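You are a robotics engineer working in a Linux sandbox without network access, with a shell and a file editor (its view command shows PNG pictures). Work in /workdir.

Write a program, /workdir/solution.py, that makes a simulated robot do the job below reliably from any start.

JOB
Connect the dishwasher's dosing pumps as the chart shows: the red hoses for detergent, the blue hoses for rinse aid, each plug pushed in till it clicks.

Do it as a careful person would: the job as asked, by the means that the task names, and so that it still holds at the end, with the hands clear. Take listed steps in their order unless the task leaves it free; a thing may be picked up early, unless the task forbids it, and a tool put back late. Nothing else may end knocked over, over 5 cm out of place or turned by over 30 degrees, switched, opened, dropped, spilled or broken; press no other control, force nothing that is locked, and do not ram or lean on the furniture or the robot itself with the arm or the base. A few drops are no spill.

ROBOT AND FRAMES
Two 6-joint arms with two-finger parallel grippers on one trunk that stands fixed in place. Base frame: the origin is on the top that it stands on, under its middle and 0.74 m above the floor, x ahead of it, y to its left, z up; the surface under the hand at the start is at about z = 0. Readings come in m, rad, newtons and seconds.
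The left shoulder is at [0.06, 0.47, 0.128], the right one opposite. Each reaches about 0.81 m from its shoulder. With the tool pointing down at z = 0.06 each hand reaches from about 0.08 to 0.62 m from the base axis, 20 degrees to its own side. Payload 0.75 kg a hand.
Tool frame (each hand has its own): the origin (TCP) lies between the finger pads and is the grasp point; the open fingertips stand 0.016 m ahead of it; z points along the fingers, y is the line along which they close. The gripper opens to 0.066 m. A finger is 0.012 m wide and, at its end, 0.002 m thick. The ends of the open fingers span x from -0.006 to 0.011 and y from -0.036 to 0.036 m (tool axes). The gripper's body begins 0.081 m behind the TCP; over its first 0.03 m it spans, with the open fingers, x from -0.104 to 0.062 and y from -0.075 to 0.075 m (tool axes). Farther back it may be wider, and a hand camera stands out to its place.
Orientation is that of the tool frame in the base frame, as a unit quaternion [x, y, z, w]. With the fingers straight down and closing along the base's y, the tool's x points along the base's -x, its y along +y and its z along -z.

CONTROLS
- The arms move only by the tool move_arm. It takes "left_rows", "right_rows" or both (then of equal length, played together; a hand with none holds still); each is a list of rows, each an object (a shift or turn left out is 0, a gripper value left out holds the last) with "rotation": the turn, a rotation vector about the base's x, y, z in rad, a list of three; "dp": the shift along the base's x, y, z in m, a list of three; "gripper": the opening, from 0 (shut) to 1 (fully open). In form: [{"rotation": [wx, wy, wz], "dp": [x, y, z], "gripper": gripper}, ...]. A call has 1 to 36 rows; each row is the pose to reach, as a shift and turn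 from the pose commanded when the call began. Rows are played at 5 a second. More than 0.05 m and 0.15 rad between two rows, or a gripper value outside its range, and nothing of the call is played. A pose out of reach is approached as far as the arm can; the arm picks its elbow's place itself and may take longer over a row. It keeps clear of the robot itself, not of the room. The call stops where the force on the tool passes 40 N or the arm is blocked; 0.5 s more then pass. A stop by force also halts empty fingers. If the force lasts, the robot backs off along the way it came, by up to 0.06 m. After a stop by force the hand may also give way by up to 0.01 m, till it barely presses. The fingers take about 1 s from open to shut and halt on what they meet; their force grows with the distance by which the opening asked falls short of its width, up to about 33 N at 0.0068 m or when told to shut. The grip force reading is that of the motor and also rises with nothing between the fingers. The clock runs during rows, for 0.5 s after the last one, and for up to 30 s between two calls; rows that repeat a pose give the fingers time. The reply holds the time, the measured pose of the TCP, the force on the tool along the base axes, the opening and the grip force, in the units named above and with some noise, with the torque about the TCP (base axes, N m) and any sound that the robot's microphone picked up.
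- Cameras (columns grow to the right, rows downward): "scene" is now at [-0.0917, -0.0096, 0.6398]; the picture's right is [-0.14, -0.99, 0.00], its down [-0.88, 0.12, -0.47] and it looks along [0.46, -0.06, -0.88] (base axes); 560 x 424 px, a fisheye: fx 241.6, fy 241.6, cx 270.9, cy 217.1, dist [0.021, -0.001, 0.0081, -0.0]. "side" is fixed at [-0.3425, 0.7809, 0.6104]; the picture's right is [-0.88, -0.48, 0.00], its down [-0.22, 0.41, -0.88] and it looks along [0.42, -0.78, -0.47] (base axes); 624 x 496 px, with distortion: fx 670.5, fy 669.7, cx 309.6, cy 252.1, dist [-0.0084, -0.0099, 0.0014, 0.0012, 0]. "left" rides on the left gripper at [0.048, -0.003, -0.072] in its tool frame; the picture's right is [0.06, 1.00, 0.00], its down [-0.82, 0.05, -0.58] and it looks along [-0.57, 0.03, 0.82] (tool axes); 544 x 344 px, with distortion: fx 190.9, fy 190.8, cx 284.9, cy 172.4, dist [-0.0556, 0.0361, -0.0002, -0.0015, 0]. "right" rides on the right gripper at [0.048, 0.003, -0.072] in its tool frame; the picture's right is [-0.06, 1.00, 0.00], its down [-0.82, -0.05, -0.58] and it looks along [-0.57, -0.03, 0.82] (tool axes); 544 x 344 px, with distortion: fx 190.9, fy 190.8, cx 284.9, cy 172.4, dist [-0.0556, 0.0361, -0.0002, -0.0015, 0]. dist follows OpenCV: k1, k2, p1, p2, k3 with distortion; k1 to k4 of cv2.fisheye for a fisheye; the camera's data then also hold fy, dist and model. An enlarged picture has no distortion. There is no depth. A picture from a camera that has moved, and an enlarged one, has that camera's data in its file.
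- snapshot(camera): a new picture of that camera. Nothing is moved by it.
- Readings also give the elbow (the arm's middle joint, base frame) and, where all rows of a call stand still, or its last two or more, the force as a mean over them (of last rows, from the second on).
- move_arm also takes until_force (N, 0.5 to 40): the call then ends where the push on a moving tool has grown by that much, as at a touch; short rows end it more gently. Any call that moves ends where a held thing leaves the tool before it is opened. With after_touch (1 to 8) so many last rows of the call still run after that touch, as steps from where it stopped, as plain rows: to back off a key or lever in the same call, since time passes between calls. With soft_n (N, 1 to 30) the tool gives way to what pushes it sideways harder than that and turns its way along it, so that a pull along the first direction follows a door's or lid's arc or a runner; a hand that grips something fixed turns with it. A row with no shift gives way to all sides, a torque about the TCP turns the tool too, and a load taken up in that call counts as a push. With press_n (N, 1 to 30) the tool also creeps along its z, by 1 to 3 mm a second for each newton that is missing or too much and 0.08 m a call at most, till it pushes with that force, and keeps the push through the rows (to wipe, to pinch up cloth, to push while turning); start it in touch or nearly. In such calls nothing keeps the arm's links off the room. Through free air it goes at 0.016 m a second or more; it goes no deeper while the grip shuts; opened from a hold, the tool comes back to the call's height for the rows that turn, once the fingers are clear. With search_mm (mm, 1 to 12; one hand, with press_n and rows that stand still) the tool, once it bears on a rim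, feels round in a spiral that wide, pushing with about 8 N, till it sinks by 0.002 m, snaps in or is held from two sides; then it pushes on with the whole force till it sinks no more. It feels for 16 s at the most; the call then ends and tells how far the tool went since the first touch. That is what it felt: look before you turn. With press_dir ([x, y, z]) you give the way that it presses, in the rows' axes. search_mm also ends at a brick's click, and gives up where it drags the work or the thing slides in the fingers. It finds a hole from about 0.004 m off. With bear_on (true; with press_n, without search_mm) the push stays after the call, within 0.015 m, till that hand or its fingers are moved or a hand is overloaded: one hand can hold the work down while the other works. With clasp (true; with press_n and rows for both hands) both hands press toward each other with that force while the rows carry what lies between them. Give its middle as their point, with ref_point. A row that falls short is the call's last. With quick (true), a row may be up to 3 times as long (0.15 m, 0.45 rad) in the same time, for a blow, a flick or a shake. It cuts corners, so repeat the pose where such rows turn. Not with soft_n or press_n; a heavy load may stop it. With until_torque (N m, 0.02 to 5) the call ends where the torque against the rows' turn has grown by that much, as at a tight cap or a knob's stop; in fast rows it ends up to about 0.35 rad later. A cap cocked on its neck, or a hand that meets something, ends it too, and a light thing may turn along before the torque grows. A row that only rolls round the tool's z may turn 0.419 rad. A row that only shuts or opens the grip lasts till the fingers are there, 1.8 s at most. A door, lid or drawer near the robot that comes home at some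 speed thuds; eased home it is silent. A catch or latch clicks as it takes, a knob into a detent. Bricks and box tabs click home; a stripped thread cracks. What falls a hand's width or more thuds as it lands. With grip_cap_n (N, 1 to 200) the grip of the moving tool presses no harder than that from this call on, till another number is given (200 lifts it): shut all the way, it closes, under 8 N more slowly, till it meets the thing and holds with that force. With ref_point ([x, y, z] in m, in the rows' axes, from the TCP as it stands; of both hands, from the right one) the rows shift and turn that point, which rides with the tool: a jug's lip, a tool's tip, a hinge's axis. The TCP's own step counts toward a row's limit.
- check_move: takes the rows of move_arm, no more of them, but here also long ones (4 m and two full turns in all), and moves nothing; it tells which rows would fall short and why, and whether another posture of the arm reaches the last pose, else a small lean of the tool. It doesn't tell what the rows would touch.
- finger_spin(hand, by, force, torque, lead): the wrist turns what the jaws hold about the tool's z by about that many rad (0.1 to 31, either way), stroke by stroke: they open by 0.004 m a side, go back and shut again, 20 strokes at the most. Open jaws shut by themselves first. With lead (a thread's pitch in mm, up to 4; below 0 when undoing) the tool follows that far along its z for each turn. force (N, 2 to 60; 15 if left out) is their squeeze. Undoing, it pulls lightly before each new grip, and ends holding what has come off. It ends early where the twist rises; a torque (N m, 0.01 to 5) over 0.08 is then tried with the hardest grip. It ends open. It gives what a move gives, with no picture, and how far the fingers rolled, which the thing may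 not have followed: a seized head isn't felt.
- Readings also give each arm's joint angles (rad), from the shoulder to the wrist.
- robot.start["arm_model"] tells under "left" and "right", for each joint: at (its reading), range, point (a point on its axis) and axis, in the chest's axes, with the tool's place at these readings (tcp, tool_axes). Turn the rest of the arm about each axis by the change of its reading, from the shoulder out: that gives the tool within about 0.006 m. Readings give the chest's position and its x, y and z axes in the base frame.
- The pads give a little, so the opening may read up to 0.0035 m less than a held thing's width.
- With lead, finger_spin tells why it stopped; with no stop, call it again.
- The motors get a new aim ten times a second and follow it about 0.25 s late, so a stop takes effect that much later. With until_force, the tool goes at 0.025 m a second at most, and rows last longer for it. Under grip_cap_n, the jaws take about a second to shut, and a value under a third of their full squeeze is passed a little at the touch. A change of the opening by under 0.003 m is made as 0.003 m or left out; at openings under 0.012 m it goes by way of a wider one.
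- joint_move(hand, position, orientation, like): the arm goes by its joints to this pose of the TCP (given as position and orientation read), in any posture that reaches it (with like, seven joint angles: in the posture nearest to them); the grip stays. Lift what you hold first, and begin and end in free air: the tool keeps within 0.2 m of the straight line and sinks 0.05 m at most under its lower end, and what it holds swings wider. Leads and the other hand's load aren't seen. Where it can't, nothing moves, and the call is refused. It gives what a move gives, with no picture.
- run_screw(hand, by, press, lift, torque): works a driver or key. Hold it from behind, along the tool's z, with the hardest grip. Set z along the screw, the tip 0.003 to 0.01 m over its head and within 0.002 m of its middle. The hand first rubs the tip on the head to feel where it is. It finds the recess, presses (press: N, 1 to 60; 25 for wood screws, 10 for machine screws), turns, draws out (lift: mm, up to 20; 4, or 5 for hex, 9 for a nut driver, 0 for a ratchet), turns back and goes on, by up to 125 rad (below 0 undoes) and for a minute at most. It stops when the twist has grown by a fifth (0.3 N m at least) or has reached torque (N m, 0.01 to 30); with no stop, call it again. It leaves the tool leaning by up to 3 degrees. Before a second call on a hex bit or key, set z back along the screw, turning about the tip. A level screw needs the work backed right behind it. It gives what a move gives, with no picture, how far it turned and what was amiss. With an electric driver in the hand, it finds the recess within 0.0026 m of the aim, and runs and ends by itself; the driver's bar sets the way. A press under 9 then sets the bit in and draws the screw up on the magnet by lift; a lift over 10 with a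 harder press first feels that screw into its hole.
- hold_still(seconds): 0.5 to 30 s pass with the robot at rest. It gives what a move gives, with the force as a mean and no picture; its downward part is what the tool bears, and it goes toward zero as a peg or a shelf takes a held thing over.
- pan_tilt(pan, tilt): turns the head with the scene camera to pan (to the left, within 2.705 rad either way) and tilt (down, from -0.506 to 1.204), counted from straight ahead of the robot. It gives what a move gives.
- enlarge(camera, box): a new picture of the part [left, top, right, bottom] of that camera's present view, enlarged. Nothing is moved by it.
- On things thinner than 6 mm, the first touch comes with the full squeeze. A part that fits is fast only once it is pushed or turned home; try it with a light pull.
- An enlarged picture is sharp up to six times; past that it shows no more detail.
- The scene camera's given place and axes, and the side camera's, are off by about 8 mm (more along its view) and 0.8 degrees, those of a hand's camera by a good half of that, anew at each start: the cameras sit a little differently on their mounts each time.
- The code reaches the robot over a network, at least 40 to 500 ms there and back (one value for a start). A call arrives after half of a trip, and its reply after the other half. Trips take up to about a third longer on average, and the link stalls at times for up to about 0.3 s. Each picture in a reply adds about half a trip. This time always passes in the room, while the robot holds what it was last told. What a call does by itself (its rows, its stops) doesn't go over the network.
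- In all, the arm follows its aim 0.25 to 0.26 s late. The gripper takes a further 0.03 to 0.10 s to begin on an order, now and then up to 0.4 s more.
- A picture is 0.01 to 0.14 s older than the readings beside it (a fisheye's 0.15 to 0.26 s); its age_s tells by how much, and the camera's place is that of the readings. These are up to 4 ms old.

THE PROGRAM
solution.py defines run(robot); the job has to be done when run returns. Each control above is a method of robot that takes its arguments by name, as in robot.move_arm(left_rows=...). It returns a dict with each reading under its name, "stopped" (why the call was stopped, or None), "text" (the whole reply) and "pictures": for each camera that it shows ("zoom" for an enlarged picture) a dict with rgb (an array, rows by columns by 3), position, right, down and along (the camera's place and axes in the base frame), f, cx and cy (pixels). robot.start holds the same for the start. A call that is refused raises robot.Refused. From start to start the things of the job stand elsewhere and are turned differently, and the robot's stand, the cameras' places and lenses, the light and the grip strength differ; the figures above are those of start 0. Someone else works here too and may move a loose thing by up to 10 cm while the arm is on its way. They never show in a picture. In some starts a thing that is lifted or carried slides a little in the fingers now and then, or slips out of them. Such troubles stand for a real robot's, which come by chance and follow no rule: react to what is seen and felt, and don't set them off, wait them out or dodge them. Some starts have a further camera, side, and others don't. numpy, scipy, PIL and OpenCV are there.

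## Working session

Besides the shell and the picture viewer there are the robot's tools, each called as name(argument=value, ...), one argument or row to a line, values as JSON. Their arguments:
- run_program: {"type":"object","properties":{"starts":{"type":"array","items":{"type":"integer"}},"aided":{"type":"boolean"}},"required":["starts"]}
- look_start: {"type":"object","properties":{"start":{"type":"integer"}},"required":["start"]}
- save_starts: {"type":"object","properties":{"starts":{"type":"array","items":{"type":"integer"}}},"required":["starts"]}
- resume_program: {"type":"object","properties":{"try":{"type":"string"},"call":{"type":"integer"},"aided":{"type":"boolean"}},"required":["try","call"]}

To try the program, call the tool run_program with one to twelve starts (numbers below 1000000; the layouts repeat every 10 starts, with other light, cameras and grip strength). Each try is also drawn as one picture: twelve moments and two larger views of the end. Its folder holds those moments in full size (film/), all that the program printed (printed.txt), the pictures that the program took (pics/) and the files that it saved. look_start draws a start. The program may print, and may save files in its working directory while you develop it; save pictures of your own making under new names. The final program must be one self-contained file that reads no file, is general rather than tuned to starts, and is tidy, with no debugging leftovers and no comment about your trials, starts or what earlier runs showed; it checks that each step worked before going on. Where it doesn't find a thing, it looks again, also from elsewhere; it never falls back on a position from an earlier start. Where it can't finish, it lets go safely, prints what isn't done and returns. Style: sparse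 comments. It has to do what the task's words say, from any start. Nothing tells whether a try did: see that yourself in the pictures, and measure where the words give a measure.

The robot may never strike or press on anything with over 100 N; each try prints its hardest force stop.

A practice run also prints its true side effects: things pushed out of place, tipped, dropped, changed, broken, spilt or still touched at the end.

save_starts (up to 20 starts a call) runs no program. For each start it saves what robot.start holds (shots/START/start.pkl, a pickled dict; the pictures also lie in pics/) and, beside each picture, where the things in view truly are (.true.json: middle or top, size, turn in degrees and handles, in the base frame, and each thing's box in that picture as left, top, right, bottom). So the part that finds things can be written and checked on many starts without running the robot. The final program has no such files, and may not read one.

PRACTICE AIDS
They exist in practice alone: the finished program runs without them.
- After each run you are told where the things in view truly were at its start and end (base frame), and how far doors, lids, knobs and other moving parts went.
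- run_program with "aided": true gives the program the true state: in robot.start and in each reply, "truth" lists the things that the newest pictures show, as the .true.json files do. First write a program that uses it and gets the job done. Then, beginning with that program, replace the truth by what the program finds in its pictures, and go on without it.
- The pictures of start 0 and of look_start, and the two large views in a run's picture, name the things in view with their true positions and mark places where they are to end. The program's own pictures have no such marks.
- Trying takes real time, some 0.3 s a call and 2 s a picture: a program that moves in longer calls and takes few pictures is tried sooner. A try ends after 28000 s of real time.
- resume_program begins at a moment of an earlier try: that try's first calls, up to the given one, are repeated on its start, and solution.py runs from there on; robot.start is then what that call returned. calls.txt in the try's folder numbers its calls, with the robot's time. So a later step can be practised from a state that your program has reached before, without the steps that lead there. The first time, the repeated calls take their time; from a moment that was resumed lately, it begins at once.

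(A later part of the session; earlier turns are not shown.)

View /workdir/pics/a.png

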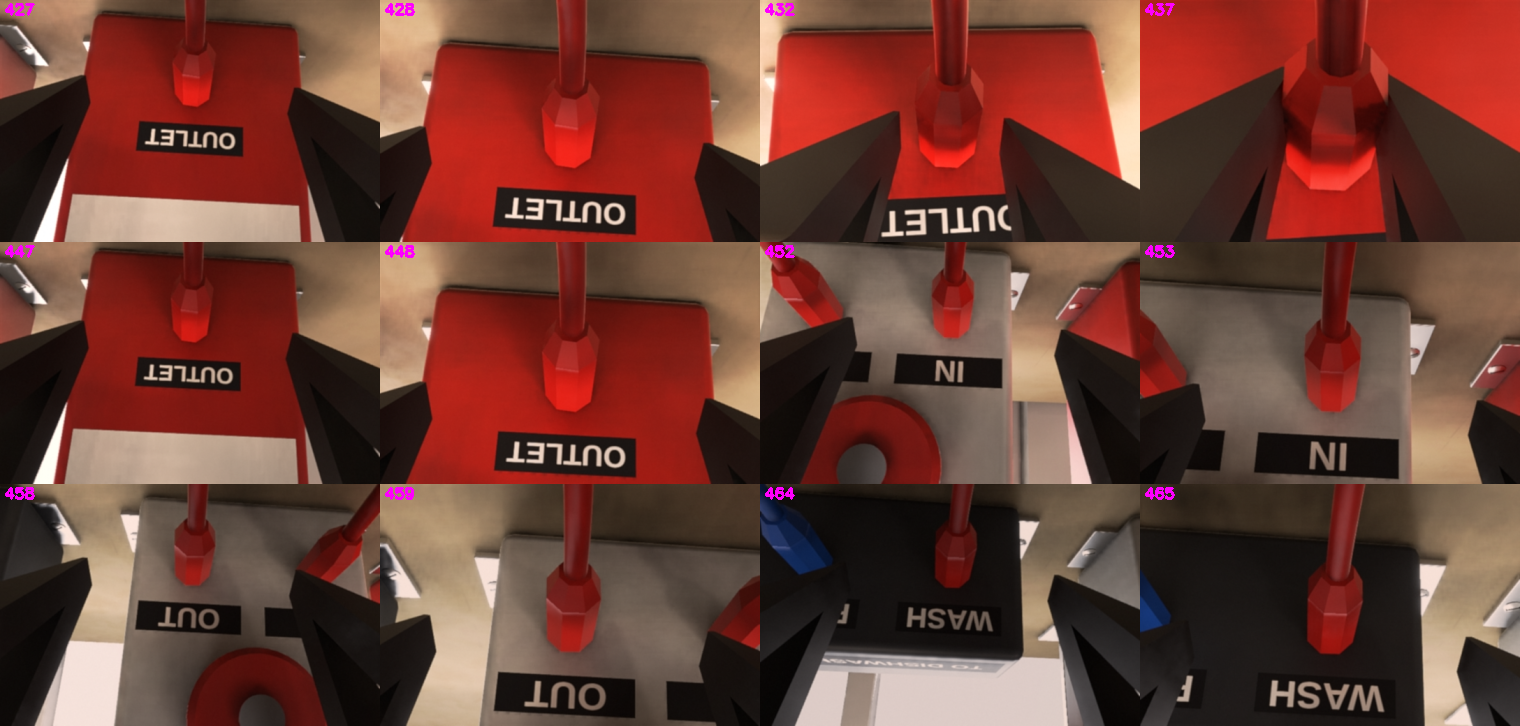

